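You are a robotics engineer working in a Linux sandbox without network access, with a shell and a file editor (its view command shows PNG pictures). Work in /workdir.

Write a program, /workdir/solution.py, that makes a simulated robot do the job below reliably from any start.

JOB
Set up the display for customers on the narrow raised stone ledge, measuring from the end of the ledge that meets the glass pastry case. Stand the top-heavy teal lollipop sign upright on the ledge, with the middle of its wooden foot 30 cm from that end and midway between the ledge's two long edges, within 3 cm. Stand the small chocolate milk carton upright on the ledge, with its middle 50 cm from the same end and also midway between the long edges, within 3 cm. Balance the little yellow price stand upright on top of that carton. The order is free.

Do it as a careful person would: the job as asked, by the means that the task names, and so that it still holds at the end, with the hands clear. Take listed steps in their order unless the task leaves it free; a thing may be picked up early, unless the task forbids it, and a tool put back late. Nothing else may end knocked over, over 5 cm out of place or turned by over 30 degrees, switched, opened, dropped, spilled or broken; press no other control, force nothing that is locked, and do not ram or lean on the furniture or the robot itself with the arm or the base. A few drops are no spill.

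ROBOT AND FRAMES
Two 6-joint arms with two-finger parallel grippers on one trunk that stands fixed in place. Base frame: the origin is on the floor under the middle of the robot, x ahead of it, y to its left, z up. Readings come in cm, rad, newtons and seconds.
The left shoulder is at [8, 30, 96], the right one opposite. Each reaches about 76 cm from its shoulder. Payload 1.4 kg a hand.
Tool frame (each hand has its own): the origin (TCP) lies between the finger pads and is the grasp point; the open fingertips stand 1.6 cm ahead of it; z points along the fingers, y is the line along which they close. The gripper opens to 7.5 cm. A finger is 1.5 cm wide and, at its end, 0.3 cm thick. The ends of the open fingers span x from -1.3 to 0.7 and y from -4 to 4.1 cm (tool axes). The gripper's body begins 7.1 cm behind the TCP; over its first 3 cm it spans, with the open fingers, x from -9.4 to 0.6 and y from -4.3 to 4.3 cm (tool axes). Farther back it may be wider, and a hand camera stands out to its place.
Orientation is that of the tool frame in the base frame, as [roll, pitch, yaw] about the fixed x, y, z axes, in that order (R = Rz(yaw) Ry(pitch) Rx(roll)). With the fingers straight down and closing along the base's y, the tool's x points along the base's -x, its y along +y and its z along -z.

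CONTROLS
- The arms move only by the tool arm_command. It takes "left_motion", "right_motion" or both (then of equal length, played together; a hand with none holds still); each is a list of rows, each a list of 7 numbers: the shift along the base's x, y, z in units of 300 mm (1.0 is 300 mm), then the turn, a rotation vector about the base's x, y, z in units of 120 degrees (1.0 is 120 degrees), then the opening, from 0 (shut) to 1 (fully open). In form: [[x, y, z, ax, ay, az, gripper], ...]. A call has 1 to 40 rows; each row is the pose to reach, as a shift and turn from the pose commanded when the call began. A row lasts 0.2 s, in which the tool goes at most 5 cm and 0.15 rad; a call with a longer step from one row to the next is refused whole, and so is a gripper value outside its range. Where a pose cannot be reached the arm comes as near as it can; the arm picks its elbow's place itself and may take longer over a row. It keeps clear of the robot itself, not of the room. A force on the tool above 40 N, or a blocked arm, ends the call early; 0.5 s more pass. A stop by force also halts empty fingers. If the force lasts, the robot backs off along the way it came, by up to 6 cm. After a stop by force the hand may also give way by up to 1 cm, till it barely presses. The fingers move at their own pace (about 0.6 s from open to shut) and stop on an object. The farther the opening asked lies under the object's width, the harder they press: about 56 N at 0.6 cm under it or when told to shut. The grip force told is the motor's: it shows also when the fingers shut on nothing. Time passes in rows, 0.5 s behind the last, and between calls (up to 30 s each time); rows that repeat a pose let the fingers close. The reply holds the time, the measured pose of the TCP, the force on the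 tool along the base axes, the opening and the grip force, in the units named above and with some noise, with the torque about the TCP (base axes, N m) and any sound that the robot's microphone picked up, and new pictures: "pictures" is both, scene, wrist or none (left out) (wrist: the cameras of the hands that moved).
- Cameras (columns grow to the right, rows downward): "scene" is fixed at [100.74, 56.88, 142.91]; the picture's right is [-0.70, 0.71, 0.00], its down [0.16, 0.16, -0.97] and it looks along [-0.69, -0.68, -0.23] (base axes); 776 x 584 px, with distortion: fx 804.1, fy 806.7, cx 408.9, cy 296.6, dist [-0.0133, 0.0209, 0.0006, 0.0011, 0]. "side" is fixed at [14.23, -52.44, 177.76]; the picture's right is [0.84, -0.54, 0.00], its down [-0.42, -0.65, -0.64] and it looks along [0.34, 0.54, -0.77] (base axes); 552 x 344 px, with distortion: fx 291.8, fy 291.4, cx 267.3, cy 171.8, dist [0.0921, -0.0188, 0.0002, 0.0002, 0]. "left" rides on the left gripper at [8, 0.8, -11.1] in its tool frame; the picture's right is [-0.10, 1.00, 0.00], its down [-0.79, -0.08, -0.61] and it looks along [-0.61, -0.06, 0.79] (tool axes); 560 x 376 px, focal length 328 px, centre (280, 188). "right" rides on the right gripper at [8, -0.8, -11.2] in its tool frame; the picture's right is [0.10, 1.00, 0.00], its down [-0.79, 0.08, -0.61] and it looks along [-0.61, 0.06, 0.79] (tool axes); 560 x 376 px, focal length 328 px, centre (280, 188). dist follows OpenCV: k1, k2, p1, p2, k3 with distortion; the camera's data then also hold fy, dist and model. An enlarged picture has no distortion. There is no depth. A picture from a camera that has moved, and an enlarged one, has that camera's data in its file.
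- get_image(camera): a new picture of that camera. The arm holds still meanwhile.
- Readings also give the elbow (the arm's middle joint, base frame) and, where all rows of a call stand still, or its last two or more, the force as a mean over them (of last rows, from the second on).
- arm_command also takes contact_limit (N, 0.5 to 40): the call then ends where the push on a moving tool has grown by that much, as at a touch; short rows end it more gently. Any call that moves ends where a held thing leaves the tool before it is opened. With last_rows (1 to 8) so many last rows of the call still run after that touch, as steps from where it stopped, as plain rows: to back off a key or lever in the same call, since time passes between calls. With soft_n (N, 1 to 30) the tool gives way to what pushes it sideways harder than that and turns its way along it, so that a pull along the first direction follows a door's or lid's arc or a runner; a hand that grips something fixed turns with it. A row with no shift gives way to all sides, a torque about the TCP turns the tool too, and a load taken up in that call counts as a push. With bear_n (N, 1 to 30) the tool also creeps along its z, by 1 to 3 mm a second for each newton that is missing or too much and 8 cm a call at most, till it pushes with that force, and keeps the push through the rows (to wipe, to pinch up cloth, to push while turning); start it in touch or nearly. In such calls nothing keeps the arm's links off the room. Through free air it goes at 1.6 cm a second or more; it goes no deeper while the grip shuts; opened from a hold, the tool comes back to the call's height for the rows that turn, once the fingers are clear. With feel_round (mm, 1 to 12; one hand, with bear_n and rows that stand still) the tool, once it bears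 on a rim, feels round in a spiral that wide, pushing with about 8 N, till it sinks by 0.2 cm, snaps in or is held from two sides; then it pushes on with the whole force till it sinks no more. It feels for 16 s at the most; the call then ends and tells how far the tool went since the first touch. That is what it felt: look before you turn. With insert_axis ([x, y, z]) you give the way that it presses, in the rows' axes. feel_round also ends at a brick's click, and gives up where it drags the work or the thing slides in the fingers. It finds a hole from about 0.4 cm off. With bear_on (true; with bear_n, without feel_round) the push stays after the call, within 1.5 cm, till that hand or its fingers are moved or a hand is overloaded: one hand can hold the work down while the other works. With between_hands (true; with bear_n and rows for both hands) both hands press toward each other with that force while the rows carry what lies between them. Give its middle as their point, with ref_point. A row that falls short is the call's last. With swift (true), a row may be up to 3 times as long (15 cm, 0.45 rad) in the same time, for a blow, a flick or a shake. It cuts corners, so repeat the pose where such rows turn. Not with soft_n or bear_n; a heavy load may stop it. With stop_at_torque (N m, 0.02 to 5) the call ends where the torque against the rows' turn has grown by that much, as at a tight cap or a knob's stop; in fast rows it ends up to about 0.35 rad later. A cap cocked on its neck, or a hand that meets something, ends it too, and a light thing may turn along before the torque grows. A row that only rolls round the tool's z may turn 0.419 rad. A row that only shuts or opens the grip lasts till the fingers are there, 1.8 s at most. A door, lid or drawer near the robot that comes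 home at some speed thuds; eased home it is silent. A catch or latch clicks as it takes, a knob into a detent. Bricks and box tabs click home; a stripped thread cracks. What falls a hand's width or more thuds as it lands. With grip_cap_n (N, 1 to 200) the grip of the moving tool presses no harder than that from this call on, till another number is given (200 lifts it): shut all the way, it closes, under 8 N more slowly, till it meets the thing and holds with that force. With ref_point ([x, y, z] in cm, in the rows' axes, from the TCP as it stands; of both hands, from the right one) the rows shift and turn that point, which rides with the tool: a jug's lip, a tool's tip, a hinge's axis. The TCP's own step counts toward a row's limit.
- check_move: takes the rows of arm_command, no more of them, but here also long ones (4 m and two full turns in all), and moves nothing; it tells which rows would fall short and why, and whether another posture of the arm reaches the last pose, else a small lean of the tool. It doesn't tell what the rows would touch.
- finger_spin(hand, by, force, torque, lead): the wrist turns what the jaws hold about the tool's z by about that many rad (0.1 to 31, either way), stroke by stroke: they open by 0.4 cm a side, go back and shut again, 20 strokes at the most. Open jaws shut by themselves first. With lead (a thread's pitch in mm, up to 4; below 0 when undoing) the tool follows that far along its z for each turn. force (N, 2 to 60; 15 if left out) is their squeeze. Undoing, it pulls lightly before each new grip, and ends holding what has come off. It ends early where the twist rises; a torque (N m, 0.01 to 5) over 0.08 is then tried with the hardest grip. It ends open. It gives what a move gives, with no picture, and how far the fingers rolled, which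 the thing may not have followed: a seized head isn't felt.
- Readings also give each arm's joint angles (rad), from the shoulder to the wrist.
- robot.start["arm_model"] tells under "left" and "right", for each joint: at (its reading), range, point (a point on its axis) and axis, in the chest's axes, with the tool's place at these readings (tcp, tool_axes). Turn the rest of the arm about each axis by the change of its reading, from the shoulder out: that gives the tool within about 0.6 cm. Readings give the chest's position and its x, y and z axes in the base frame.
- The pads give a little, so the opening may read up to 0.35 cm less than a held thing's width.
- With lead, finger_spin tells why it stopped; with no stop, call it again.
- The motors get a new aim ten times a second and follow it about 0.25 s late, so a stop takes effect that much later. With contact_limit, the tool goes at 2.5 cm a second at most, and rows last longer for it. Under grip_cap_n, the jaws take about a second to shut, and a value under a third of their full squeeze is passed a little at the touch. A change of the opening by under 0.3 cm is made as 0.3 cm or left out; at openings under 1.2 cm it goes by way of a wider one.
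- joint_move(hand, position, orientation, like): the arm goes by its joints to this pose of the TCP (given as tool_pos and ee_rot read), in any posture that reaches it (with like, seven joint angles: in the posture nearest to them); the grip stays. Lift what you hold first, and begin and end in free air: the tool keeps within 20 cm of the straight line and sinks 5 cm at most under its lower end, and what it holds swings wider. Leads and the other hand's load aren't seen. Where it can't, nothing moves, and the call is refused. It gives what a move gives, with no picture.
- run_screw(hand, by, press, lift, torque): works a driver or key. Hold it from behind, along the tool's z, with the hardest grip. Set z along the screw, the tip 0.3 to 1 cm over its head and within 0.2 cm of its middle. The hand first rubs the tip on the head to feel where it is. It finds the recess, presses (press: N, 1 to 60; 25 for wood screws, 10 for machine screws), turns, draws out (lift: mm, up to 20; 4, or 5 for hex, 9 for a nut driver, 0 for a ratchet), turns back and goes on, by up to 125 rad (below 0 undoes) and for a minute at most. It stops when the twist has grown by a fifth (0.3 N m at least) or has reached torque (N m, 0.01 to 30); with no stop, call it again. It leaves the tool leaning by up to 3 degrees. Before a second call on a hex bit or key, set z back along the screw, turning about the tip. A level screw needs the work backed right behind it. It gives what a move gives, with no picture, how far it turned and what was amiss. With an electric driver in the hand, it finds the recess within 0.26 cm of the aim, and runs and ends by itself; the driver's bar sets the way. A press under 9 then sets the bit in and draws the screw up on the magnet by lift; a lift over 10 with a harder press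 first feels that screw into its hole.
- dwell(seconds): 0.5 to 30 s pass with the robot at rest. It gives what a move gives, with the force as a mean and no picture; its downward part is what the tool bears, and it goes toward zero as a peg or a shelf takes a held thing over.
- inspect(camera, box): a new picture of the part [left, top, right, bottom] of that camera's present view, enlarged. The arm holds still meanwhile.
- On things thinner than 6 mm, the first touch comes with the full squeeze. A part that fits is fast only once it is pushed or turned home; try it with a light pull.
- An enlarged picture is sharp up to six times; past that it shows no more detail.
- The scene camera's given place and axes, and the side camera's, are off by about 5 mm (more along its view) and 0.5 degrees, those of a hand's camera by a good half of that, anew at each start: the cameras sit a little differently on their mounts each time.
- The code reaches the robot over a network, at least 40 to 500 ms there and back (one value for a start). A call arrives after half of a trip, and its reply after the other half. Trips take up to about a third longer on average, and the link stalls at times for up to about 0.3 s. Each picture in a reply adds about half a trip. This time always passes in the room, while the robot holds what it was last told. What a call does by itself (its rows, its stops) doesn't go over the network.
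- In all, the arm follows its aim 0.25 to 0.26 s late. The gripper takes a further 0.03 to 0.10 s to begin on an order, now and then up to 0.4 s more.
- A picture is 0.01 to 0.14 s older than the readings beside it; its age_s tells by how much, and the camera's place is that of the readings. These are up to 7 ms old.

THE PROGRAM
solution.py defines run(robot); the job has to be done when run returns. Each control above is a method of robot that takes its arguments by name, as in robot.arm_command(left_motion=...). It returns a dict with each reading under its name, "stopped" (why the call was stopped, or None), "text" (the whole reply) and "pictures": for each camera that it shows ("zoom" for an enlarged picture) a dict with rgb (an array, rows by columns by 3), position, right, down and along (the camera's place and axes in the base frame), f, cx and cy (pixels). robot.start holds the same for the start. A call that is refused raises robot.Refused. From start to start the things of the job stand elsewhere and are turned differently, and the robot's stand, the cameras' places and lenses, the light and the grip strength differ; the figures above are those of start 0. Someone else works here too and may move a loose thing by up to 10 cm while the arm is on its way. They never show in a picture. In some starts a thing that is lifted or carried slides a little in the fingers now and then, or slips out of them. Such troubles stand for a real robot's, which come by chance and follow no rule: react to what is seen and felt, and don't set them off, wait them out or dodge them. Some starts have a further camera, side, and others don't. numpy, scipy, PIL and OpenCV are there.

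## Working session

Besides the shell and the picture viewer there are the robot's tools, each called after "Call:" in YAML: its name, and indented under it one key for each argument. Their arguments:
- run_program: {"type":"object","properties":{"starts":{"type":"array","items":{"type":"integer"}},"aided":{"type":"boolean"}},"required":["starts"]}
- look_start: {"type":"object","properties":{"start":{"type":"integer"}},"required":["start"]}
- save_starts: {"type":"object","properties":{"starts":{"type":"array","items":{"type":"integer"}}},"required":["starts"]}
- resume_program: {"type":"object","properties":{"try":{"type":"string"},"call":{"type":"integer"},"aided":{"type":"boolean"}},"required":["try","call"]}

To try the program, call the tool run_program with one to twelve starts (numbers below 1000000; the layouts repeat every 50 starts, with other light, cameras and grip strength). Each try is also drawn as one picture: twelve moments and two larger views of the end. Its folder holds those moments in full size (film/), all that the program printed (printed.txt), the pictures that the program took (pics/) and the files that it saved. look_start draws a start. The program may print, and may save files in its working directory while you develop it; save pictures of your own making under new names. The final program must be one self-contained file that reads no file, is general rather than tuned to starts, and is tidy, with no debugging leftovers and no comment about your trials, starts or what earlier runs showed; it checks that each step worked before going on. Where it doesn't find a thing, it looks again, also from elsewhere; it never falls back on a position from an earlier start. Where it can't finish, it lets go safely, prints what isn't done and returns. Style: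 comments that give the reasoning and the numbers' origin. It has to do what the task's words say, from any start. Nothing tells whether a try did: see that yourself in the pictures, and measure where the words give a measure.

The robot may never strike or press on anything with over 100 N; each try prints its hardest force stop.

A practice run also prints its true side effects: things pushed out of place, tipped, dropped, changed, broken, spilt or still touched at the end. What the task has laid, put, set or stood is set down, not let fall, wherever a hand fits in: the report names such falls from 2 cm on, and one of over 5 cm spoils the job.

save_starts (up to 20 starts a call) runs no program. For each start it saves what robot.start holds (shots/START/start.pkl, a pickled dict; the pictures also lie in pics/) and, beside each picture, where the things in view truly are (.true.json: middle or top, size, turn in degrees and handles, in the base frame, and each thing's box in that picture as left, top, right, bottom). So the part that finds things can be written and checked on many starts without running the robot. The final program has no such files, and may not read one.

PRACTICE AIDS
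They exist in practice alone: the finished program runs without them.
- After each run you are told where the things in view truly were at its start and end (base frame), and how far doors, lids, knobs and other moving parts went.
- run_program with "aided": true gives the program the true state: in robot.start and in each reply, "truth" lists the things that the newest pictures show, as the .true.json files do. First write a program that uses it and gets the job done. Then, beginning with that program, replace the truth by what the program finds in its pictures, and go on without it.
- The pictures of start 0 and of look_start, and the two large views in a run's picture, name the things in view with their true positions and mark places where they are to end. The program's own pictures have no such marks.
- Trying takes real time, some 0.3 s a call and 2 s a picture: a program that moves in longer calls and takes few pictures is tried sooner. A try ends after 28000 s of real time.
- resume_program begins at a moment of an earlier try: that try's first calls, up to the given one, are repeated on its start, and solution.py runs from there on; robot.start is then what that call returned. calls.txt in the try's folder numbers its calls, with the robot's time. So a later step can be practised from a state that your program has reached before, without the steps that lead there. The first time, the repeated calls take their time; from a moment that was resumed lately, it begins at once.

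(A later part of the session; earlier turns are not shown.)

```bash
cd /workdir/dev; cat -n src/25_find.py
```

```text
     1	
     2	
     3	# ----------------------------------------------------------------------------
     4	# Finding the things: a coarse painted model of each is fitted to the pictures
     5	# ----------------------------------------------------------------------------
     6	def sides(box, colour):
     7	    """The four walls and the top of a box as patches."""
     8	    (x0, y0, z0), (x1, y1, z1) = box
     9	    ring = np.array([(x0, y0, z0), (x1, y0, z0), (x1, y1, z0), (x0, y1, z0), (x0, y0, z0)])
    10	    walls = [(colour, 1, a, b - a, (0, 0, z1 - z0)) for a, b in zip(ring, ring[1:])]
    11	    return walls + [(colour, 1, (x0, y0, z1), (x1 - x0, 0, 0), (0, y1 - y0, 0))]
    12	
    13	
    14	def both_ways(patches):
    15	    """Patches and their twins half a turn round the upright."""
    16	    twin = np.array([-1, -1, 1])
    17	    return patches + [(colour, sign, twin * corner, twin * right, twin * up) for colour, sign, corner, right, up in patches]
    18	
    19	
    20	def wall(colour, sign, x0, x1, z0, z1, y):
    21	    return colour, sign, (x0, y, z0), (x1 - x0, 0, 0), (0, 0, z1 - z0)
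    22	
    23	
    24	def end_wall(colour, sign, y0, y1, z0, z1):
    25	    return colour, sign, (3, y0, z0), (0, y1 - y0, 0), (0, 0, z1 - z0)
    26	
    27	
    28	# A patch is (colour, sign, corner, rightward side, upward side) as seen from outside, in the thing's
    29	# frame. Sign 1: it has that colour. Sign 0: mostly so. Sign -1: it must not have it, which pins down the outline.
    30	POST = wall("wood", 1, -0.5, 0.5, 2.9, 11.3, 0)
    31	PATCHES = {
    32	    "sign": sides(PARTS["sign"][0], "wood") + sides(PARTS["sign"][1], "wood") + [
    33	        wall("teal", 1, -6.1, 6.1, 11.7, 24.5, -0.5), wall("teal", -1, -6.1, 6.1, 10.0, 11.2, -0.5),
    34	        ("wood", 1, (-6.2, -0.5, 11.3), (0, 0.65, 0), (12.4, 0, 0)),        # the board's underside
    35	        POST, wall("wood", -1, -1.7, -0.7, 4.5, 10.5, 0), wall("wood", -1, 0.7, 1.7, 4.5, 10.5, 0)],
    36	    "carton": both_ways([
    37	        wall("ochre", 1, -1.4, 3, 0, 8.5, -2),
    38	        wall("green", 1, -3, -2.6, 0, 8.5, -2), wall("green", 0, -2.6, -1.8, 0, 8.5, -2),    # stripe with dots
    39	        wall("green", 1, -1.8, -1.4, 0, 8.5, -2),
    40	        end_wall("green", 1, -2, -1.6, 0, 8.5), end_wall("green", 1, 1.6, 2, 0, 8.5),        # frame of two labels
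    41	        end_wall("green", 1, -1.6, 1.6, 0, 0.7), end_wall("green", 1, -1.6, 1.6, 2.8, 3.5),
    42	        end_wall("green", 1, -1.6, 1.6, 7.75, 8.5),
    43	        end_wall("green", -1, -1.5, 1.5, 0.8, 2.7), end_wall("green", -1, -1.5, 1.5, 3.6, 7.65),
    44	        end_wall("green", -1, -2, 2, 8.6, 9.2), end_wall("green", -1, -2, 2, -0.7, -0.1)])
    45	    + sides(PARTS["carton"][0], "ochre")[4:],
    46	    "stand": both_ways([
    47	        wall("card", 1, -3.3, 3.3, 0.1, 3.1, 0),
    48	        wall("card", -1, -4.3, -3.5, 0.1, 3.1, 0), wall("card", -1, 3.5, 4.3, 0.1, 3.1, 0),
    49	        wall("card", -1, -3.3, 3.3, 3.3, 4.1, 0), wall("card", -1, -3.3, 3.3, -0.9, -0.1, 0)]),
    50	}
    51	WORTH = {"teal": 0.3, "green": 2.0, "card": 1.0, "ochre": 1.0, "wood": 1.0}     # evens out the colours' areas
    52	
    53	
    54	def dots(kind, pitch):
    55	    """Scattered points on a kind's patches, per colour and sign: points, and normals scaled by area."""
    56	    random, rows = np.random.default_rng(0), {}
    57	    for colour, sign, corner, right, up in PATCHES[kind]:
    58	        counts = [int(np.clip(round(np.linalg.norm(side) / pitch), 1, 6 / pitch)) for side in (right, up)]
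    59	        cells = np.array(list(product(*map(range, counts))))
    60	        for point in corner + (cells + random.random(cells.shape)) / counts @ [right, up]:
    61	            rows.setdefault((colour, sign), []).append([point, np.cross(right, up) / len(cells)])
    62	    return {(colour, sign): np.float32(found).swapaxes(0, 1) for (colour, sign), found in rows.items() if sign}
    63	
    64	
    65	DOTS = {(kind, fine): dots(kind, 0.45 if fine else 1.0) for kind in PATCHES for fine in (False, True)}
    66	
    67	
    68	def compare(view, depth, kind, places, axes, slack=1):
    69	    """For each pose: the evidence for it (pixels, roughly), the share of its colours found, the share in sight.
    70	
    71	    With `slack`, a colour counts as found, or as absent, if it is so within that many pixels.
    72	    """
    73	    evidence = found = seen = facing = 0
    74	    eye = np.float32(apply(flip(axes), view.place - places))
    75	    brush = np.ones((2 * round(slack * view.focal / 328) + 1,) * 2, np.uint8)
    76	    for (colour, sign), (points, normals) in DOTS[kind, slack <= 1].items():
    77	        rays = eye[:, None] - points
    78	        area = np.maximum((rays * normals).sum(-1), 0) / (rays ** 2).sum(-1) ** 1.5 * 328 ** 2 * WORTH[colour]
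    79	        world = places[:, None] + points @ flip(axes)
    80	        score = sample((cv2.dilate if sign > 0 else cv2.erode)(view.scores[colour], brush), view.project(world))
    81	        shown = area * view.sees(depth, world)
    82	        evidence = evidence + (shown * (2 * score - 1 if sign > 0 else -1.5 * score)).sum(1)
    83	        found = found + sign * (shown * score).sum(1)
    84	        if sign > 0:
    85	            seen, facing = seen + shown.sum(1), facing + area.sum(1)
    86	    return evidence, found / (seen + 1), seen / (facing + 1)
    87	
    88	
    89	def search(sights, kind, places, axes, modes):
    90	    """The pose with the most evidence, climbed to from the best seeds by ever smaller random steps."""
    91	    random = np.random.default_rng(1)
    92	
    93	    def evidence(places, axes, slack):
    94	        return sum(compare(view, depth, kind, places, axes, slack)[0] for view, depth in sights)
    95	
    96	    value = evidence(places, axes, 5)
    97	    for scale, climbers, slack in ((1, 60, 4), (0.8, 40, 3), (0.6, 30, 2), (0.5, 12, 1), (0.35, 8, 1), (0.25, 4, 1), (0.15, 4, 1)):
    98	        best = np.argsort(-value)[:climbers]
    99	        tries = scale * random.normal(size=(climbers, 40, len(modes))) @ modes
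   100	        tries[:, 0] = 0
   101	        places, axes = places[best, None] + tries[..., :3], turn(tries[..., 3:]) @ axes[best, None]
   102	        value = evidence(places.reshape(-1, 3), axes.reshape(-1, 3, 3), slack).reshape(climbers, -1)
   103	        chosen = np.arange(climbers), value.argmax(1)
   104	        places, axes, value = places[chosen], axes[chosen], value[chosen]
   105	    return Thing(kind, places[value.argmax()], axes[value.argmax()])
   106	
   107	
   108	def outline(view, thing):
   109	    """Points where the model's colours end in the picture: colour, point, outward normal in the picture."""
   110	    eye = (view.place - thing.place) @ thing.axes
   111	    canvas = np.zeros(view.depth.shape, np.uint8)
   112	    colours, rows = [], [np.zeros((0, 3, 3))]
   113	    for patch in PATCHES[thing.kind]:
   114	        colour, sign, corner, right, up = patch
   115	        if patch is POST:       # being round, it faces every way
   116	            right = unit(np.cross(UP, eye))
   117	            corner = corner[2] * UP - right / 2
   118	        if sign >= 0 and colour != "teal" and np.cross(right, up) @ (eye - corner) > 0:     # teal has a double rim
   119	            ring = thing.place + (corner + np.array([[0, 0], [1, 0], [1, 1], [0, 1]]) @ [right, up]) @ thing.axes.T
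   120	            cv2.fillConvexPoly(canvas, np.int32(view.project(ring) * 16), list(COLOURS).index(colour) + 1, shift=4)
   121	            for start, side, inward in zip(ring, np.roll(ring, -1, 0) - ring, np.roll(ring, 1, 0) - ring):
   122	                count = int(min(np.linalg.norm(side) / 0.35 + 1, 20))
   123	                points = start + np.outer((np.arange(count) + 0.5) / count, side)
   124	                rows.append(np.stack([points, points + 0.01 * side, points + 0.01 * inward], 1))
   125	                colours += [colour] * len(points)
   126	    rows, colours = np.concatenate(rows), np.array(colours)
   127	    pixels, along, inward = np.moveaxis(view.project(rows), 1, 0)
   128	    normals = unit((along - pixels)[:, ::-1] * [1, -1] + 1e-12)
   129	    normals *= -np.sign(((inward - pixels) * normals).sum(1))[:, None]
   130	    keep = np.zeros(len(rows), bool)
   131	    for colour in set(colours):
   132	        painted = sample(np.float32(canvas == list(COLOURS).index(colour) + 1), pixels + [[[-2.5]], [[2.5]]] * normals)
   133	        keep |= (colours == colour) & (painted[0] > 0.9) & (painted[1] < 0.1)
   134	    return colours[keep], rows[keep, 0], normals[keep]
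   135	
   136	
   137	def find_rims(view, depth, thing, reach):
   138	    """Where the picture shows the model's rims: model points, outward picture normals and offsets along them (px)."""
   139	    colours, points, normals = outline(view, thing)
   140	    pixels = view.project(points)
   141	    offsets = np.arange(-reach - 2, reach + 2.1, 0.5)
   142	    lines = pixels[:, None] + offsets[:, None] * normals[:, None]
   143	    score = np.zeros(lines.shape[:2])
   144	    for colour in set(colours):
   145	        score[colours == colour] = sample(view.scores[colour], lines[colours == colour])
   146	    # A rim is the sharpest step at which the patch's colour ends.
   147	    light = sample(view.light, lines)
   148	    step = np.linalg.norm(light[:, 5:-3] - light[:, 3:-5], axis=-1)
   149	    drop = score[:, :-8] - score[:, 8:]
   150	    level = np.linalg.norm(light[:, :-8] + light[:, 8:], axis=-1) + 0.01
   151	    merit = np.sqrt(step / level) * ramp(drop, 0.1, 0.6) * np.exp(-0.5 * (offsets[4:-4] / reach) ** 2)
   152	    near = step ** 4 * (np.abs(np.arange(step.shape[1]) - merit.argmax(1)[:, None]) <= 3)
   153	    offset = near @ offsets[4:-4] / (near.sum(1) + 1e-20)
   154	    clear = sample(depth, pixels[:, None] + (offset[:, None, None] + [[-3], [3]]) * normals[:, None]).min(1)
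   155	    keep = (merit.max(1, initial=0) > 0.1) & (clear > view.local(points)[:, 2])
   156	    return points[keep], normals[keep], offset[keep]
   157	
   158	
   159	def refine(view, depth, thing, expected, modes):
   160	    """Fit a thing's rims to the picture's: the thing, and the share of its outline in sight that agrees.
   161	
   162	    `modes` are the ways (shift, turn) in which it may differ from `expected`.
   163	    """
   164	    weight = np.linalg.inv(modes.T @ modes)
   165	    for reach in np.array([0.5, 0.35, 0.25, 0.15, 0.12]) * view.focal / view.local(thing.place)[2]:
   166	        points, normals, offsets = find_rims(view, depth, thing, max(2, round(reach)))
   167	        motions = [np.tile(axis, (len(points), 1)) for axis in np.eye(3)] + [np.cross(axis, points - thing.place) for axis in np.eye(3)]
   168	        pixels = view.project(points)
   169	        jac = np.stack([((view.project(points + 1e-3 * motion) - pixels) * normals).sum(1) / 1e-3 for motion in motions], 1)
   170	        now, change = np.r_[thing.place - expected.place, turn_vector(thing.axes @ expected.axes.T)], np.zeros(6)
   171	        for _ in range(5):
   172	            # Neighbouring points err alike, so each counts as a quarter of a measurement.
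   173	            width = max(0.7, reach / 3)
   174	            trust = 0.25 / (1 + ((offsets - jac @ change) / width) ** 2) ** 2 / width ** 2
   175	            normal = (jac.T * trust) @ jac + weight
   176	            change = np.linalg.solve(normal, (jac.T * trust) @ offsets - weight @ now)
   177	        thing = Thing(thing.kind, thing.place + change[:3], turn(change[3:]) @ thing.axes)
   178	    in_sight = view.sees(depth, outline(view, thing)[1]).sum()
   179	    return thing, (np.abs(offsets - jac @ change) < width).sum() / max(in_sight, 35)     # a few points prove nothing
   180	
   181	
   182	def is_there(view, depth, thing, match):
   183	    """Whether a fit is a true one. These show over half of their colours and 45 % of their rims; chance ones under 30 %."""
   184	    evidence, found, seen = np.ravel(compare(view, depth, thing.kind, thing.place[None], thing.axes[None]))
   185	    return evidence > 0 and found > 0.5 and seen > 0.1 and match > 0.35
   186	
   187	
   188	def edge_on(view, thing):
   189	    """Whether the stand's card is seen so nearly along its length that its distance does not show."""
   190	    return thing.kind == "stand" and abs(unit(thing.place - view.place) @ thing.axes[:, 1]) < 0.3
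   191	
   192	
   193	def seeds_for(scene, kind, centre, spread, count):
   194	    """Random upright poses on the ledge round `centre`, and for the stand also on the carton."""
   195	    random = np.random.default_rng(3)
   196	    places = np.r_[centre[:2], scene.ledge.top] + random.uniform(-1, 1, (count, 3)) * spread
   197	    if kind == "stand" and "carton" in scene.things:
   198	        places[:400] = scene.goal("stand") + random.uniform(-1, 1, (400, 3)) * [2.5, 2.5, 0.7]
   199	    return places, spin(random.uniform(-1, 1, count) * (0.7 if kind == "sign" else np.pi / 2) - np.pi / 2)
   200	
   201	
   202	def standing(scene, thing):
   203	    """The thing set upright on what is under it: the ledge or, for the stand, the carton."""
   204	    carton = scene.things.get("carton")
   205	    on_carton = (thing.kind == "stand" and carton and thing.place[2] > scene.ledge.top + CARTON_HEIGHT / 2
   206	                 and np.linalg.norm((thing.place - carton.place)[:2]) < 7)      # its mirror image makes it look nearer
   207	    return Thing(thing.kind, np.r_[thing.place[:2], scene.ledge.top + (CARTON_HEIGHT if on_carton else 0)], spin(thing.yaw))
   208	
   209	
   210	SLIDE = np.diag([1, 1, 0.35, 0, 0, 0.2])                # steps in the search for an upright thing
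   211	UPRIGHT = np.diag([3, 3, 1, 0.007, 0.007, 0.3])         # and its freedom in the fit
   212	
   213	
   214	def locate(view, scene, kind, reach=12.0):
   215	    """The thing as a close view shows it, within `reach` cm of where it was; None if it is not seen."""
   216	    before, depth = scene.things[kind], view.sight(scene.ledge, scene.others(kind))
   217	
   218	    def fit(places, axes):
   219	        rough = search([(view, depth)], kind, places, axes, SLIDE)
   220	        thing, match = refine(view, depth, rough, standing(scene, rough), UPRIGHT)
   221	        return (Thing(kind, thing.place, spin(thing.yaw)), match) if is_there(view, depth, thing, match) else (None, 0)
   222	
   223	    # Shelves behind share the things' colours, so a place further off has to fit clearly better than the old one.
   224	    nearby = np.random.default_rng(4).normal(size=(400, 6)) @ SLIDE
   225	    thing, match = fit(before.place + nearby[:, :3], turn(nearby[:, 3:]) @ before.axes)
   226	    if match < 0.75:
   227	        other, other_match = fit(*seeds_for(scene, kind, before.place, [min(reach, 8), reach, 1.0], int(600 + 200 * reach)))
   228	        if other_match > match + 0.1 and not edge_on(view, other):
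   229	            return other
   230	    return thing
   231	
   232	
   233	def locate_anywhere(views, scene, kind):
   234	    """The thing's rough pose from several far views of the whole ledge; None if it is not seen."""
   235	    sights = [(view, view.sight(scene.ledge, scene.others(kind))) for view in views]
   236	    thing = search(sights, kind, *seeds_for(scene, kind, scene.ledge.spot(60), [6, 52, 0.7], 6000), SLIDE)
   237	    evidence, found, _ = max(tuple(np.ravel(compare(*sight, kind, thing.place[None], thing.axes[None]))) for sight in sights)
   238	    return standing(scene, thing) if evidence > 30 and found > 0.5 else None
   239	
   240	
   241	def fit_held(view, ledge, expected, grip):
   242	    """How a held thing sits in the fingers, whose pose is `grip`; None if it is not seen there."""
   243	    place, axes = grip
   244	    # It can slide down between the pads and swing about the closing line, but hardly move otherwise.
   245	    closing, ahead = axes[:, 1], unit(axes[:, 2] * [1, 1, 0])
   246	    shifts = np.array([-2.0 * UP, 0.8 * ahead, 0.3 * closing])
   247	    turns = np.array([0.12 * closing, 0.03 * ahead, 0.07 * UP])
   248	    modes = np.r_[np.c_[shifts, 0 * shifts], np.c_[np.cross(turns, expected.place - place), turns]]
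   249	    seeds = np.array(list(product(np.arange(-0.5, 2.5, 0.25), (-1, 0, 1), (-1, 0, 1), np.arange(-3, 3.1, 0.6)))) @ modes[:4]
   250	    places, tilts = expected.place + seeds[:, :3], turn(seeds[:, 3:]) @ expected.axes
   251	    depth = view.sight(ledge, [])
   252	    if expected.kind == "carton":       # its near face is in front of the fingers
   253	        depth[:] = FAR
   254	    evidence, found, _ = compare(view, depth, expected.kind, places, tilts, 2)
   255	    # So near the lens, area misleads; the rims decide among the likeliest poses.
   256	    fits = [refine(view, depth, Thing(expected.kind, places[i], tilts[i]), expected, modes)
   257	            for i in np.argsort(-evidence * found ** 4)[:16:2]]
   258	    # A fit that leaves the picture in part has fewer rims to show for itself.
   259	    in_sight = compare(view, depth, expected.kind, *(np.array([getattr(fit[0], name) for fit in fits]) for name in ("place", "axes")))[2]
   260	    thing, match = fits[np.argmax(in_sight * [match for _, match in fits])]
   261	    return thing if is_there(view, depth, thing, match) else None
   262	
   263	
   264	def faces_counter(eye, points):
   265	    """Whether the sight to points meets the counter's front within 68 degrees of square; else it may pass its end."""
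   266	    rays = points - eye
   267	    return np.abs(rays[..., 1]) < 2.5 * rays[..., 0]
   268	
   269	
   270	def warmth_of(views, points):
   271	    """For each row of `points`, how far its colour lies from the granite's towards orange; NaN if it is out of sight."""
   272	    seen = [view.sees(view.depth, points) & faces_counter(view.place, points) for view in views]
   273	    total = sum((sample(view.warmth, view.project(points)) * shown).sum(1) for view, shown in zip(views, seen))
   274	    count = np.sum(seen, axis=(0, 2))
   275	    return np.where(count >= 10, total / np.maximum(count, 1), np.nan)
   276	
   277	
   278	def step_in(places, warmth, lasting):
   279	    """Where `warmth` steps up most sharply to stay up for `lasting` places, or None. These lie 1 mm apart."""
   280	    rises = np.nan_to_num([min(np.mean(warmth[i + 3:i + 9]), np.mean(warmth[i + 3:i + 3 + lasting])) - np.mean(warmth[i - 8:i - 2])
   281	                           for i in range(8, len(warmth) - 9)])
   282	    if rises.max() < 0.1:       # even where gloss pales it most, the orange lies 0.15 from the granite
   283	        return None
   284	    round_best = slice(rises.argmax(), rises.argmax() + 17)
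   285	    slope = np.maximum(np.nan_to_num(np.gradient(warmth)), 0)[round_best] ** 2
   286	    return np.average(places[round_best], weights=slope)
   287	
   288	
   289	def find_near_edge(view, top, low, high):
   290	    """The x, between `low` and `high`, at which the ledge's lower front edge cuts off the orange counter."""
   291	    across, along = np.arange(high, low, -0.1), view.place[1] + np.arange(-45, 45, 0.5)
   292	    points = np.stack(np.broadcast_arrays(across[:, None], along, top - LEDGE_THICK), -1)
   293	    return step_in(across, warmth_of([view], points), 6)
   294	
   295	
   296	def find_end(views, near, top):
   297	    """The y of the ledge's end, from where the orange counter begins beside the pastry case."""
   298	    along = np.arange(-90, -20, 0.1)
   299	    points = np.stack(np.broadcast_arrays(near + FRONT_SETBACK, along[:, None], top - np.arange(8.5, 16, 0.25)), -1)
   300	    start = step_in(along, warmth_of(views, points), 80)       # pastries are orange too, but not for 8 cm on end
   301	    return None if start is None else start - END_OVERHANG
   302	
   303	
   304	def find_ledge(views):
   305	    """The ledge as the views show it, or None. The orange counter under it makes the clearest edges."""
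   306	    edges = [edge for edge in (find_near_edge(view, LEDGE_HEIGHT, 32, 60) for view in views) if edge]
   307	    end = find_end(views, np.median(edges), LEDGE_HEIGHT) if len(edges) >= 2 else None
   308	    return None if end is None else Ledge(np.median(edges), end, LEDGE_HEIGHT)
```

```bash
cd /workdir/dev; cat -n src/30_plan.py
```

```text
     1	
     2	
     3	# ----------------------------------------------------------------------------
     4	# Planning. The ledge is above the shoulders and the camera hangs under the
     5	# hand, so everything is taken from the side, with the fingers dipping a little.
     6	# ----------------------------------------------------------------------------
     7	class Style:
     8	    """How one kind of thing is taken, and how it is looked at.
     9	
    10	    `sides` lists the headings relative to the thing's long side (degrees), each with the width
    11	    to be gripped, the opening to come with and an extra cost. The hand comes from, and leaves
    12	    to, `back` cm behind and `rise` cm above the grip. `middle` is the height that looks aim at.
    13	    """
    14	
    15	    def __init__(self, sides, slants, dips, heights, back, rise, force, middle):
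    16	        self.sides, self.slants, self.dips, self.heights = sides, np.radians(slants), np.radians(dips), heights
    17	        self.back, self.rise, self.force, self.middle = back, rise, force, middle
    18	
    19	
    20	STYLES = {
    21	    # By the post, under the board; hard, since the heavy board would swing in a light grip.
    22	    "sign": Style(sides=[(90, 1.0, 4.5, 0)], slants=[-10, 0, 10], dips=[8, 11, 14, 17, 20], heights=[5.5, 6.2, 7.0],
    23	                  back=7.0, rise=0.0, force=45, middle=6.0),
    24	    # Above its centre of weight, so that it hangs upright; lightly, as it would be crushed.
    25	    "carton": Style(sides=[(0, 4.0, 7.5, 0), (180, 4.0, 7.5, 0), (90, 6.0, 7.5, 1.5), (-90, 6.0, 7.5, 1.5)],
    26	                    slants=[-8, 0, 8], dips=[10, 17, 24, 31, 38], heights=[4.8, 5.5, 6.2],
    27	                    back=6.5, rise=3.0, force=10, middle=4.2),
    28	    # By the card's faces, above its foot; edge to edge it would buckle.
    29	    "stand": Style(sides=[(side, 0.2, opening, cost) for side in (0, 180) for opening, cost in ((3.0, 2), (5.0, 0), (7.5, 1))],
    30	                   slants=range(-60, 61, 10), dips=[14, 20, 26, 32, 37, 42], heights=[2.5],
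    31	                   back=4.0, rise=4.0, force=8, middle=1.6),
    32	}
    33	MARGIN = 0.7            # gap to keep between the arm and anything else: twice the error of a close look
    34	LIFTS = (2.5, 3.5, 6.2, 8.5, 10.5)      # from just clear of the stone to over the stand and over the carton
    35	PUT_HEADINGS = np.radians(np.arange(-70, 71, 10.0))
    36	LEEWAY = np.radians([-10.0, 0, 10])     # round a heading that has been decided on
    37	HIGH_CARRY = 8.0        # the cost of carrying one thing over another, where a slip would topple both
    38	EASY = 3.5              # a transfer that costs no more than this needs no detour
    39	IN_PLACE = 1.5          # of the 3 cm allowed, the rest is left for the error in measuring
    40	NEAR_ENOUGH = 2.2       # once the stand is up, only a larger miss is worth the risk of taking it down
    41	
    42	
    43	class Scene:
    44	    """The ledge and the things on it, as last seen."""
    45	
    46	    def __init__(self, ledge, things):
    47	        self.ledge, self.things = ledge, things
    48	
    49	    def others(self, kind):
    50	        return [thing for name, thing in self.things.items() if name != kind]
    51	
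    52	    def with_thing(self, thing):
    53	        return Scene(self.ledge, {**self.things, thing.kind: thing})
    54	
    55	    def goal(self, kind):
    56	        if kind == "stand":
    57	            return self.things["carton"].place + CARTON_HEIGHT * UP
    58	        return self.ledge.spot(GOAL_FROM_END[kind])
    59	
    60	    def stacked(self):
    61	        return "stand" in self.things and self.things["stand"].place[2] > self.ledge.top + CARTON_HEIGHT / 2
    62	
    63	    def open_steps(self):
    64	        within = NEAR_ENOUGH if self.stacked() else IN_PLACE
    65	        steps = [kind for kind in GOAL_FROM_END
    66	                 if kind not in self.things or np.linalg.norm((self.things[kind].place - self.goal(kind))[:2]) > within]
    67	        return steps + ["stand"] * ("carton" in steps or not self.stacked())
    68	
    69	
    70	def between(first, second, step=2.0, angle=0.08):
    71	    """Poses along the straight way between two poses, both ends included."""
    72	    vector = turn_vector(second[1] @ first[1].T)
    73	    count = int(max(np.linalg.norm(second[0] - first[0]) / step, np.linalg.norm(vector) / angle)) + 2
    74	    share = np.linspace(0, 1, count)[:, None]
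    75	    return first[0] + share * (second[0] - first[0]), turn(share * vector) @ first[1]
    76	
    77	
    78	def through(poses, **steps):
    79	    legs = [between(a, b, **steps) for a, b in zip(poses, poses[1:])]
    80	    return tuple(np.concatenate([legs[0][part][:1]] + [leg[part][1:] for leg in legs]) for part in (0, 1))
    81	
    82	
    83	def backed_off(pose, back, rise):
    84	    place, axes = pose
    85	    return place - back * unit(axes[..., :, 2] * [1, 1, 0]) + rise * UP, axes
    86	
    87	
    88	def heading_of(pose):
    89	    return np.arctan2(pose[1][1, 2], pose[1][0, 2])
    90	
    91	
    92	def thing_points(thing):
    93	    """Points 2 cm apart at most that fill a thing."""
    94	    grids = [(centre, axes, np.meshgrid(*[np.linspace(-h, h, int(h) + 2) for h in half])) for centre, axes, half in thing.boxes()]
    95	    return np.vstack([centre + np.stack(grid, -1).reshape(-1, 3) @ axes.T for centre, axes, grid in grids])
    96	
    97	
    98	def crowds(thing, others, gap=1.5):
    99	    """Whether a thing would stand too near others. The stand and the carton under it don't count."""
   100	    beside = [other for other in others if abs(other.place[2] - thing.place[2]) < CARTON_HEIGHT / 2]
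   101	    return clearance(thing_points(thing), 0.0, all_boxes(beside)) < gap
   102	
   103	
   104	def rate_grips(arm, style, opening, grips, boxes):
   105	    """Cost of coming to each grip pose and leaving it with open fingers; infinite where that fails."""
   106	    (places, axes), start = grips, backed_off(grips, style.back, style.rise)[0]
   107	    way = np.stack([places + share * (start - places) for share in np.linspace(0, 1, 5)] + [places + LIFTS[0] * UP], 1)
   108	    joints, reached = arm.inverse(way, np.broadcast_to(axes[:, None], way.shape + (3,)))
   109	    gap = clearance(*arm.spheres(joints[:, :5], hand_spheres(opening)), boxes + [arm.other]).min(1)
   110	    cost = 3 * np.maximum(0, 1.6 - gap) + 15 * np.maximum(0, MARGIN - gap) + 4 * np.maximum(0, 0.25 - arm.slack(joints).min(1))
   111	    return np.where(reached.all(1) & (gap > MARGIN / 3), cost, np.inf)
   112	
   113	
   114	class Transfer:
   115	    """One pick and put: the hand, the grip's width and opening, and the tool's poses at both ends."""
   116	
   117	    def __init__(self, cost, hand, width, opening, held, pick, put):
   118	        self.cost, self.hand, self.width, self.opening = cost, hand, width, opening
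   119	        self.kind, self.held, self.pick, self.put = held.kind, held, pick, put
   120	        self.result, self.way = held.carried(pick, put), None
   121	
   122	    def shift_pick(self, shift):
   123	        self.held = Thing(self.kind, self.held.place + shift, self.held.axes)
   124	        self.pick, self.way[0] = ((place + shift, axes) for place, axes in (self.pick, self.way[0]))
   125	
   126	    def find_way(self, arm, scene):
   127	        """Look for the lowest clear way with the load: what slips from low down comes to least harm."""
   128	        hand, load = hand_spheres(self.width), (thing_points(self.held) - self.pick[0]) @ self.pick[1]
   129	        fixed, loose = scene.ledge.boxes() + [arm.other], all_boxes(scene.others(self.kind))
   130	        room = 1.8 if self.kind == "stand" else 2.9     # under the load, for a slide; the stand would be out of the fingers
   131	        for lift, pull in product(LIFTS, (0.0, 3.0)):
   132	            height = max(self.pick[0][2], self.put[0][2]) + lift
   133	            aloft = [(np.array([max(place[0] - pull, min(place[0], scene.ledge.near + 4)), place[1], height]), axes)
   134	                     for place, axes in (self.pick, self.put)]      # drawn in for reach, but never off the ledge
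   135	            joints, reached = arm.inverse(*through([self.pick] + aloft + [self.put]), reserve=0.6)
   136	            gap = clearance(*arm.spheres(joints, hand), fixed + loose)
   137	            places, axes = through(aloft)
   138	            points = places[:, None] + load @ flip(axes)
   139	            if (reached.all() and gap.min() > min(MARGIN, gap[0], gap[-1]) - 0.05
   140	                    and min(clearance(points - by * UP, 0.0, loose).min() for by in (0, room - 1.7)) > 1.7
   141	                    and arm.inverse(places + 2 * UP, axes, reserve=0.6)[1].all()):      # the command runs ahead of a load
   142	                self.way = aloft
   143	                self.cost += HIGH_CARRY * (lift > 4)
   144	                return True
   145	        return False
   146	
   147	
   148	def grips_for(thing, side, opening):
   149	    """Ways to take a thing from one side: their headings, dips, slants, TCP places and costs.
   150	
   151	    The places are given from the thing's foot, with x along the heading: where the fingers shut, and where they then hold it.
   152	    """
   153	    style = STYLES[thing.kind]
   154	    slants, dips, heights = np.stack(np.meshgrid(style.slants, style.dips, style.heights)).reshape(3, -1)
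   155	    headings = wrap(thing.yaw + np.radians(side) + slants)
   156	    shut = np.outer(heights, UP)
   157	    costs = np.abs(dips - style.dips[-2]) / 2 + 0.3 * (heights - heights.min())      # a low grip leaves room for a slide
   158	    usable, holding = np.abs(headings) < np.pi / 2, shut
   159	    if thing.kind == "stand":
   160	        # A slanting card has to fit between the open fingers and reach 1 cm past their tips, so that these meet
   161	        # its faces. It turns about its near end. Steep fingers pass over that end and may topple the card instead.
   162	        half = PARTS["stand"][0][1][0]
   163	        usable &= half * np.abs(np.sin(slants)) + 0.7 < opening / 2
   164	        shut[:, 0] = np.minimum(0, half * np.cos(slants) - 2.6)
   165	        holding = shut - np.outer(half * (1 - np.cos(slants)), [1, 0, 0])
   166	        costs += np.where(dips > np.radians(30), 15, 5) * np.abs(slants) ** 1.5
   167	    else:
   168	        costs += (slants / 0.15) ** 2
   169	    return (values[usable] for values in (headings, dips, slants, shut, holding, costs))
   170	
   171	
   172	def plan_transfer(arms, scene, kind, goal, put_headings=PUT_HEADINGS):
   173	    """The best way to take a thing to the place `goal` with one hand, or None."""
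   174	    thing, style = scene.things[kind], STYLES[kind]
   175	    if kind == "carton" and scene.stacked():
   176	        return None
   177	    boxes = scene.ledge.boxes() + all_boxes(scene.others(kind))
   178	    # The fingers pass close under the sign's board, which is measured along with the post and so needs less margin.
   179	    board, board_at_goal = ([(centre, axes, half - 0.4) for centre, axes, half in Thing(kind, place, thing.axes).boxes()[3:]]
   180	                            for place in (thing.place, goal))
   181	    options, ends = [], {}
   182	    for (name, arm), (side, width, opening, side_cost) in product(arms.items(), style.sides):
   183	        headings, dips, slants, shut, holding, costs = grips_for(thing, side, opening)
   184	        if not len(headings):
   185	            continue
   186	        picks = thing.place + apply(spin(headings), shut), tool_axes(headings, dips)
   187	        costs += side_cost + rate_grips(arm, style, opening, picks, boxes + board)
   188	        for i in np.argsort(costs)[:min(25, np.isfinite(costs).sum())]:
   189	            turned = headings[i:i + 1] if kind == "sign" else put_headings      # the sign keeps facing the customers
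   190	            key = name, opening, dips[i], *holding[i].round(3), turned[0]
   191	            if key not in ends:
   192	                puts = goal + spin(turned) @ holding[i], tool_axes(turned, np.full(len(turned), dips[i]))
   193	                ends[key] = puts, rate_grips(arm, style, opening, puts, boxes + board_at_goal)
   194	            puts, end_costs = ends[key]
   195	            totals = costs[i] + end_costs + 0.3 * np.abs(wrap(turned - headings[i]))
   196	            # Closing fingers swing the carton and the stand square to their pads; the round post stays as it is.
   197	            held = Thing(kind, picks[0][i] - spin(headings[i]) @ holding[i], spin(thing.yaw + slants[i] * (kind != "sign")))
   198	            options += [Transfer(totals[j], name, width, opening, held, (picks[0][i], picks[1][i]), (puts[0][j], puts[1][j]))
   199	                        for j in np.argsort(totals)[:3] if np.isfinite(totals[j])]
   200	    options = [plan for plan in sorted(options, key=lambda plan: plan.cost)[:60] if not crowds(plan.result, scene.others(kind))]
   201	    return next((plan for plan in options[:20] if plan.find_way(arms[plan.hand], scene)), None)
   202	
   203	
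   204	def next_transfer(arms, scene):
   205	    """The next move: the first open step, or a move aside that makes the open steps go better."""
   206	    todo = scene.open_steps()
   207	    steps = todo[:1] if todo[0] == "sign" else todo     # the sign ends far from the other two
   208	    detour = 1.5        # what one more transfer is reckoned to cost
   209	
   210	    def direct(state):
   211	        """How hard the steps are from that state, and the first one's plan."""
   212	        total, plans = 0.0, []
   213	        for kind in steps:
   214	            plan = plan_transfer(arms, state, kind, state.goal(kind))
   215	            if plan is None:
   216	                return total + (40 if plans else 80), (plans + [None])[0]
   217	            total, plans, state = total + max(0, plan.cost - EASY), plans + [plan], state.with_thing(plan.result)
   218	        return total, plans[0]
   219	
   220	    def outlook(state):
   221	        """The same, but the stand may first go out of the carton's way, to wait between the two goals."""
   222	        options = [direct(state)]
   223	        if options[0][0] > 2 * detour and "carton" in steps:
   224	            aside = plan_transfer(arms, state, "stand", state.ledge.spot(np.mean(list(GOAL_FROM_END.values()))), LEEWAY)
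   225	            if aside:
   226	                options.append((detour + max(0, aside.cost - EASY) + direct(state.with_thing(aside.result))[0], aside))
   227	        return min(options, key=lambda option: option[0])
   228	
   229	    def in_the_way(spot):
   230	        """Whether a thing at `spot` would stand between the carton and its goal."""
   231	        low, high = sorted([scene.things["carton"].place[1], scene.goal("carton")[1]])
   232	        return "carton" in todo and low - 5 < spot[1] < high + 5
   233	
   234	    best_cost, best = outlook(scene)
   235	    for kind in ("stand", "carton") if "carton" in todo else ("stand",):
   236	        # It may be turned where it is, or go between the sign's and the carton's goals or beyond the carton's.
   237	        here = np.r_[scene.things[kind].place[:2], scene.ledge.top]
   238	        spots = [scene.ledge.spot(GOAL_FROM_END["carton"] + along) + [across, 0, 0]
   239	                 for along in (-10, 12, 17, 24, 32, 41) for across in (0, -2.5)] + [here] * (not scene.stacked())
   240	        spots.sort(key=lambda spot: (kind == "stand" and in_the_way(spot), np.linalg.norm(spot - here)))
   241	        for spot, heading in product(spots, np.radians([0, -30, 30] if kind == "stand" else [0])):
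   242	            if best_cost < 3 * detour:      # too little is left to gain
   243	                return best
   244	            aside = plan_transfer(arms, scene, kind, spot, heading + LEEWAY)
   245	            cost = np.inf if aside is None else detour + max(0, aside.cost - EASY)
   246	            if cost < best_cost - 0.5:
   247	                after = outlook(scene.with_thing(aside.result))[0]
   248	                if cost + after < best_cost - 0.5:
   249	                    best_cost, best = cost + after, aside
   250	    return best
   251	
   252	
   253	def upright_pose(arm, scene, plan, goal):
   254	    """The tool's pose that puts the load, as it now sits in the fingers, on its spot and as upright as the arm can.
   255	
   256	    `goal` is the thing as it is to stand, with the tool's pose that was planned for that.
   257	    """
   258	    thing, planned = goal
   259	    arrival = plan.held.carried(plan.pick, planned)
   260	    twists = turn(np.outer([1, 0.7, 0.4, 0], np.cross(arrival.axes[:, 2], UP)))
   261	    places, axes = thing.place + apply(twists, planned[0] - arrival.place), twists @ planned[1]
   262	    joints, reached = arm.inverse(places, axes, reserve=0.5)
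   263	    gap = clearance(*arm.spheres(joints, hand_spheres(plan.opening)), scene.ledge.boxes() + all_boxes(scene.others(plan.kind)))
   264	    best = np.argmax(np.r_[(reached & (gap > MARGIN))[:-1], True])
   265	    return places[best], axes[best]
   266	
   267	
   268	def free_route(arm, start, end, opening, boxes):
   269	    """Poses of the clearest way between two poses: straight if possible, else drawn back from the ledge."""
   270	    hand, routes = hand_spheres(opening), []
   271	    pulls = ((0, 6), (6, 0), (6, 6), (12, 6), (6, 12), (12, 12), (18, 18))
   272	    detours = [[(place + [-by, 0, rise], axes) for (place, axes), by in zip((start, end), pull)] for rise in (0, 4) for pull in pulls]
   273	    for vias in [[]] + detours:
   274	        joints, reached = arm.inverse(*through([start] + vias + [end]), reserve=0.0)
   275	        gap = clearance(*arm.spheres(joints, hand), boxes + [arm.other])
   276	        routes.append((gap.min() - min(2.0, gap[0], gap[-1]) - 0.5 * (~reached).sum(), vias + [end]))
   277	        if routes[-1][0] > -0.15:
   278	            break
   279	    return max(routes, key=lambda route: route[0])[1]
   280	
   281	
   282	def view_pose(hand, scene, kind, heading, tried=()):
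   283	    """Cost and pose of the best close view of a thing: near `heading`, and away from the poses `tried`."""
   284	    thing, ledge, arm = scene.things[kind], scene.ledge, hand.arm
   285	    target = thing.place + STYLES[kind].middle * UP
   286	    # The line of sight has a heading, a length and a slope. The fingers dip further, so that the thing
   287	    # shows under or between their tips, and may point aside where the arm cannot turn any more.
   288	    grid = np.meshgrid(np.radians(np.arange(-80, 81, 10.0)), [23, 27, 31], np.radians([4, 11, 18, 25]),
   289	                       np.radians([21, 27, 33]), np.radians([-18, 0, 18]))
   290	    headings, distances, slopes, further, aside = (values.ravel() for values in grid)
   291	    sight = tool_axes(headings, slopes)[:, :, 2] * distances[:, None]
   292	    axes = tool_axes(headings + aside, slopes + further)
   293	    places = target - sight - apply(axes, hand.lens * [1, 0, 1])
   294	    joints, reached = arm.inverse(places, axes)
   295	    gap = clearance(*arm.spheres(joints, hand_spheres(FULL_OPENING)), ledge.boxes() + all_boxes(scene.things.values()) + [arm.other])
   296	    cost = 2 * np.abs(wrap(headings + aside - heading)) + (distances - 23) / 5 + 6 * np.abs(slopes - 0.31) + 4 * np.abs(aside)
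   297	
   298	    def shown(points):
   299	        return hand.field.sees(hand.field.depth, (points - places[:, None]) @ axes)
   300	
   301	    # The picture should hold the thing's lowest 9 cm, with room under its foot, and some 15 cm of the ledge's front.
   302	    points = thing_points(thing)
   303	    cost += 12 * (1 - shown(points[points[:, 2] < thing.place[2] + 9]).mean(1))
   304	    cost += 3 * (1 - shown(points[points[:, 2] < thing.place[2] + 0.1] - 2 * UP).mean(1))
   305	    edge = [ledge.near, target[1], ledge.top - LEDGE_THICK] + np.outer(np.arange(-24, 25, 4), [0, 1, 0])
   306	    cost += 2.5 * ((shown(edge + [-2, 0, 0]) & faces_counter(target - sight[:, None], edge)).sum(1) < 4)
   307	    # Nothing else should reach into the cone of sight.
   308	    share = np.linspace(0.1, 0.6, 8)
   309	    cost += 2 * np.maximum(0, -clearance(target - share[:, None] * sight[:, None], 3.5 * (1 - share), all_boxes(scene.others(kind))))
   310	    if kind == "stand":     # edge-on the card has no area, and face-on its turn hardly shows
   311	        facing = np.abs(np.sin(headings - thing.yaw))
   312	        cost += 40 * np.maximum(0, 0.55 - facing) + 1.5 * (facing > 0.93)
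   313	    if kind == "carton":    # its turn shows where two walls do, and within 30 degrees of edge-on a wall is all gloss
   314	        cost += 4 * np.maximum(0, 0.87 - np.abs(np.sin(2 * (headings - thing.yaw))))
   315	    for place, _ in tried:
   316	        cost += 10 * (np.linalg.norm(places - place, axis=1) < 5)
   317	    cost[~reached | (gap < 2.5)] = np.inf
   318	    best = cost.argmin()
   319	    return cost[best], (places[best], axes[best])
```

```bash
cd /workdir/dev; cat -n src/40_hand.py
```

```text
     1	
     2	
     3	# ----------------------------------------------------------------------------
     4	# A hand: its readings corrected by what its camera sees, and its moves
     5	# ----------------------------------------------------------------------------
     6	class Upset(Exception):
     7	    """A step did not go as planned; the scene has to be looked at anew."""
     8	
     9	
    10	class Stuck(Exception):
    11	    """The job cannot be finished."""
    12	
    13	
    14	class Hand:
    15	    # The readings are off by some degrees, nearly all of it in the wrist's three joints.
    16	    FIRST_DOUBT = np.diag(np.radians([0.45, 0.4, 0.4, 2.2, 1.7, 2.8]) ** 2)
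    17	    DRIFT = np.diag(np.radians([0.03, 0.03, 0.03, 0.15, 0.15, 0.15]) ** 2)     # from picture to picture
    18	    SAG = np.diag(np.radians([0, 0.4, 0.4, 1.5, 0.5, 0.5]) ** 2)               # more under a load
    19	    SCATTER = np.eye(3) * np.radians(0.35) ** 2     # what offsets of the joints leave unexplained
    20	
    21	    def __init__(self, robot, name):
    22	        self.robot, self.name, start = robot, name, robot.start
    23	        self.arm = Arm(start["arm_model"][name], np.array(start["chest position"]))
    24	        self.doubt, self.whites = self.FIRST_DOUBT, []
    25	        self.opening, self.offset, self.anchored = FULL_OPENING, np.zeros(3), False
    26	        self.read(start)
    27	        picture = start["pictures"][name]
    28	        self.lens = self.axes.T @ (picture["position"] - self.place)
    29	        # What the camera can see past the open fingers, in the tool frame.
    30	        self.field = View(picture, self.lens, self.axes.T @ camera_axes(picture))
    31	        for piece in hand_outline(FULL_OPENING):
    32	            self.field.cover(self.field.depth, piece)
    33	
    34	    def read(self, reply):
    35	        self.reply, self.width = reply, reply[self.name + "_width"]
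    36	        self.joints = np.array(reply[self.name + "_joint angles"], float)[Arm.JOINTS]
    37	        self.read_place = np.array(reply[self.name + "_tool_pos"], float)
    38	        self.read_axes = Rotation.from_euler("xyz", reply[self.name + "_ee_rot"]).as_matrix()
    39	        shift, twist = self.arm.error(self.joints)
    40	        self.place, self.axes = self.read_place + shift + self.offset, twist @ self.read_axes
    41	
    42	    def correct(self, shift):
    43	        """Take note that the hand truly is so far from where it was thought to be."""
    44	        self.offset = self.offset + shift
    45	        self.read(self.reply)
    46	
    47	    @property
    48	    def pose(self):
    49	        return self.place, self.axes
    50	
    51	    def view_of(self, picture, axes):
    52	        """A view from the camera of the hand, were the hand turned to `axes`."""
    53	        view = View(picture, self.place + axes @ self.lens, axes @ self.read_axes.T @ camera_axes(picture))
    54	        for piece in hand_outline(self.width):
    55	            view.cover(view.depth, self.place + piece @ axes.T)
    56	        return view
    57	
    58	    def look(self, things=()):
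    59	        """Take a picture, and learn from the room's edges in it how the hand is truly turned."""
    60	        picture = self.robot.get_image(camera=self.name)["pictures"][self.name]
    61	        view = self.view_of(picture, self.axes)
    62	        for centre, axes, half in all_boxes(things):        # their edges are not square to the room
    63	            view.cover(view.depth, corners((centre, axes, half + 0.5)))
    64	        # One step of a Kalman filter on the joints' offsets.
    65	        jac, doubt = self.arm.jacobian(self.joints)[2][3:], self.doubt + self.DRIFT
    66	        spread = jac @ doubt @ jac.T + self.SCATTER
    67	        correction, left = level_by_edges(view, spread)
    68	        gain = doubt @ jac.T @ np.linalg.inv(spread)
    69	        self.arm.bias = self.arm.bias + gain @ correction
    70	        self.doubt = doubt - gain @ (spread - left) @ gain.T
    71	        self.seen_axes = turn(correction) @ self.axes
    72	        self.read(self.reply)
    73	        view = self.view_of(picture, self.seen_axes)
    74	        if len(self.whites) < 2:        # the first pictures are full of granite
    75	            self.whites.append(view.white())
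    76	        view.classify(np.mean(self.whites, axis=0))
    77	        return view
    78	
    79	    def enlarge(self, view, target, half_width):
    80	        """A sharper view of the surroundings of `target` in the view just taken."""
    81	        size = np.array(view.depth.shape[::-1])
    82	        half = size * np.clip(view.focal * half_width / view.local(target)[2] / size[0], 1 / 12, 1 / 2)
    83	        middle = np.clip(view.project(target), half, size - half)
    84	        reply = self.robot.inspect(camera=self.name, box=[int(edge) for edge in np.r_[middle - half, middle + half]])
    85	        view = self.view_of(reply["pictures"]["zoom"], self.seen_axes)
    86	        view.classify(np.mean(self.whites, axis=0))
    87	        return view
    88	
    89	    def play(self, places, axes, openings, **options):
    90	        """Send up to 40 poses as read, relative to the present one, so that the command stays as far ahead as it is."""
    91	        rows = np.c_[(places - self.read_place) / 30, turn_vector(axes @ self.read_axes.T) / np.radians(120),
    92	                     np.clip(openings / FULL_OPENING, 0, 1)]
    93	        self.read(self.robot.arm_command(**{self.name + "_motion": rows.tolist()}, **options))
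    94	        if self.reply["stopped"]:
    95	            raise Upset(f"the {self.name} arm {self.reply['stopped']}")
    96	
    97	    def go(self, poses, step=3.0):
    98	        """Move through true poses, by `step` cm a row at most and turning slower in proportion."""
    99	        for place, axes in poses:
   100	            shift, twist = self.arm.error(self.arm.inverse(place, axes, reserve=0.0)[0])
   101	            target = place - shift - self.offset, twist.T @ axes
   102	            # A call ends early at a row out of reach; the sag of the joints alone stays under 3 cm.
   103	            for _ in range(4):
   104	                places, tilts = between((self.read_place, self.read_axes), target, step, 0.02 + 0.03 * step)
   105	                self.play(places[1:41], tilts[1:41], np.full(len(places[1:41]), self.opening))
   106	                if len(places) <= 41 and np.linalg.norm(self.read_place - target[0]) < 3.5:
   107	                    break
   108	            else:
   109	                raise Upset(f"the {self.name} arm does not get to {np.round(place)}")
   110	
   111	    def settle(self, pose, within):
   112	        """Make up for what the soft joints fall short of a pose. Only upwards may that take more than 1.2 cm of push."""
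   113	        push = np.zeros(3)
   114	        for attempt in range(4):
   115	            miss = pose[0] - self.place
   116	            if np.linalg.norm(miss) < within or np.linalg.norm(np.minimum(push, [99, 99, 0])) > 1.2:
   117	                break
   118	            aim = self.place + miss / max(1.0, np.linalg.norm(miss) / 1.2)
   119	            self.go([(aim, self.axes if attempt else pose[1])], 0.6)
   120	            push += aim - self.place
   121	
   122	    def shift(self, vector, step):
   123	        self.go([(self.place + vector, self.axes)], step)
   124	
   125	    def jaws(self, opening, rows=4, **options):
   126	        openings = np.r_[np.linspace(self.width, opening, rows + 1)[1:], opening]
   127	        self.opening = opening
   128	        self.play(np.tile(self.read_place, (rows + 1, 1)), np.tile(self.read_axes, (rows + 1, 1, 1)), openings, **options)
   129	
   130	    def lower_until_touch(self, height, lowest):
   131	        """Feel down with the load, which should touch with the tool at `height`; False if nothing is there by `lowest`.
   132	
   133	        Friction drowns the force readings, but the tool stops following its command once the load stands.
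   134	        """
   135	        heights = [self.place[2]]
   136	        while heights[-1] > lowest and len(heights) < 50:
   137	            self.shift(-0.35 * UP, 0.18)
   138	            heights.append(self.place[2])
   139	            # The joints' friction alone may hold the first three steps back, so an early touch has to last longer.
   140	            early = np.clip(np.ceil((heights[-1] - height - 0.75) / 0.25), 0, 3)
   141	            steps = int(max(2 + early, 6 - len(heights)))
   142	            if len(heights) > steps and max(heights[-1 - steps:]) - heights[-1] < 0.09 * steps:
   143	                self.shift(0.3 * (steps - 1) * UP, 0.3)     # take most of the pressure off again
   144	                return True
   145	        return False
   146	
   147	    def release(self, opening):
   148	        """Open in stages, so that a thing which stands a little askew settles against the pads."""
   149	        width = self.width
   150	        for wider, rows in ((0.35, 2), (1.0, 4)):
   151	            self.jaws(min(width + wider, FULL_OPENING), rows)
   152	        self.jaws(max(opening, self.opening))
```

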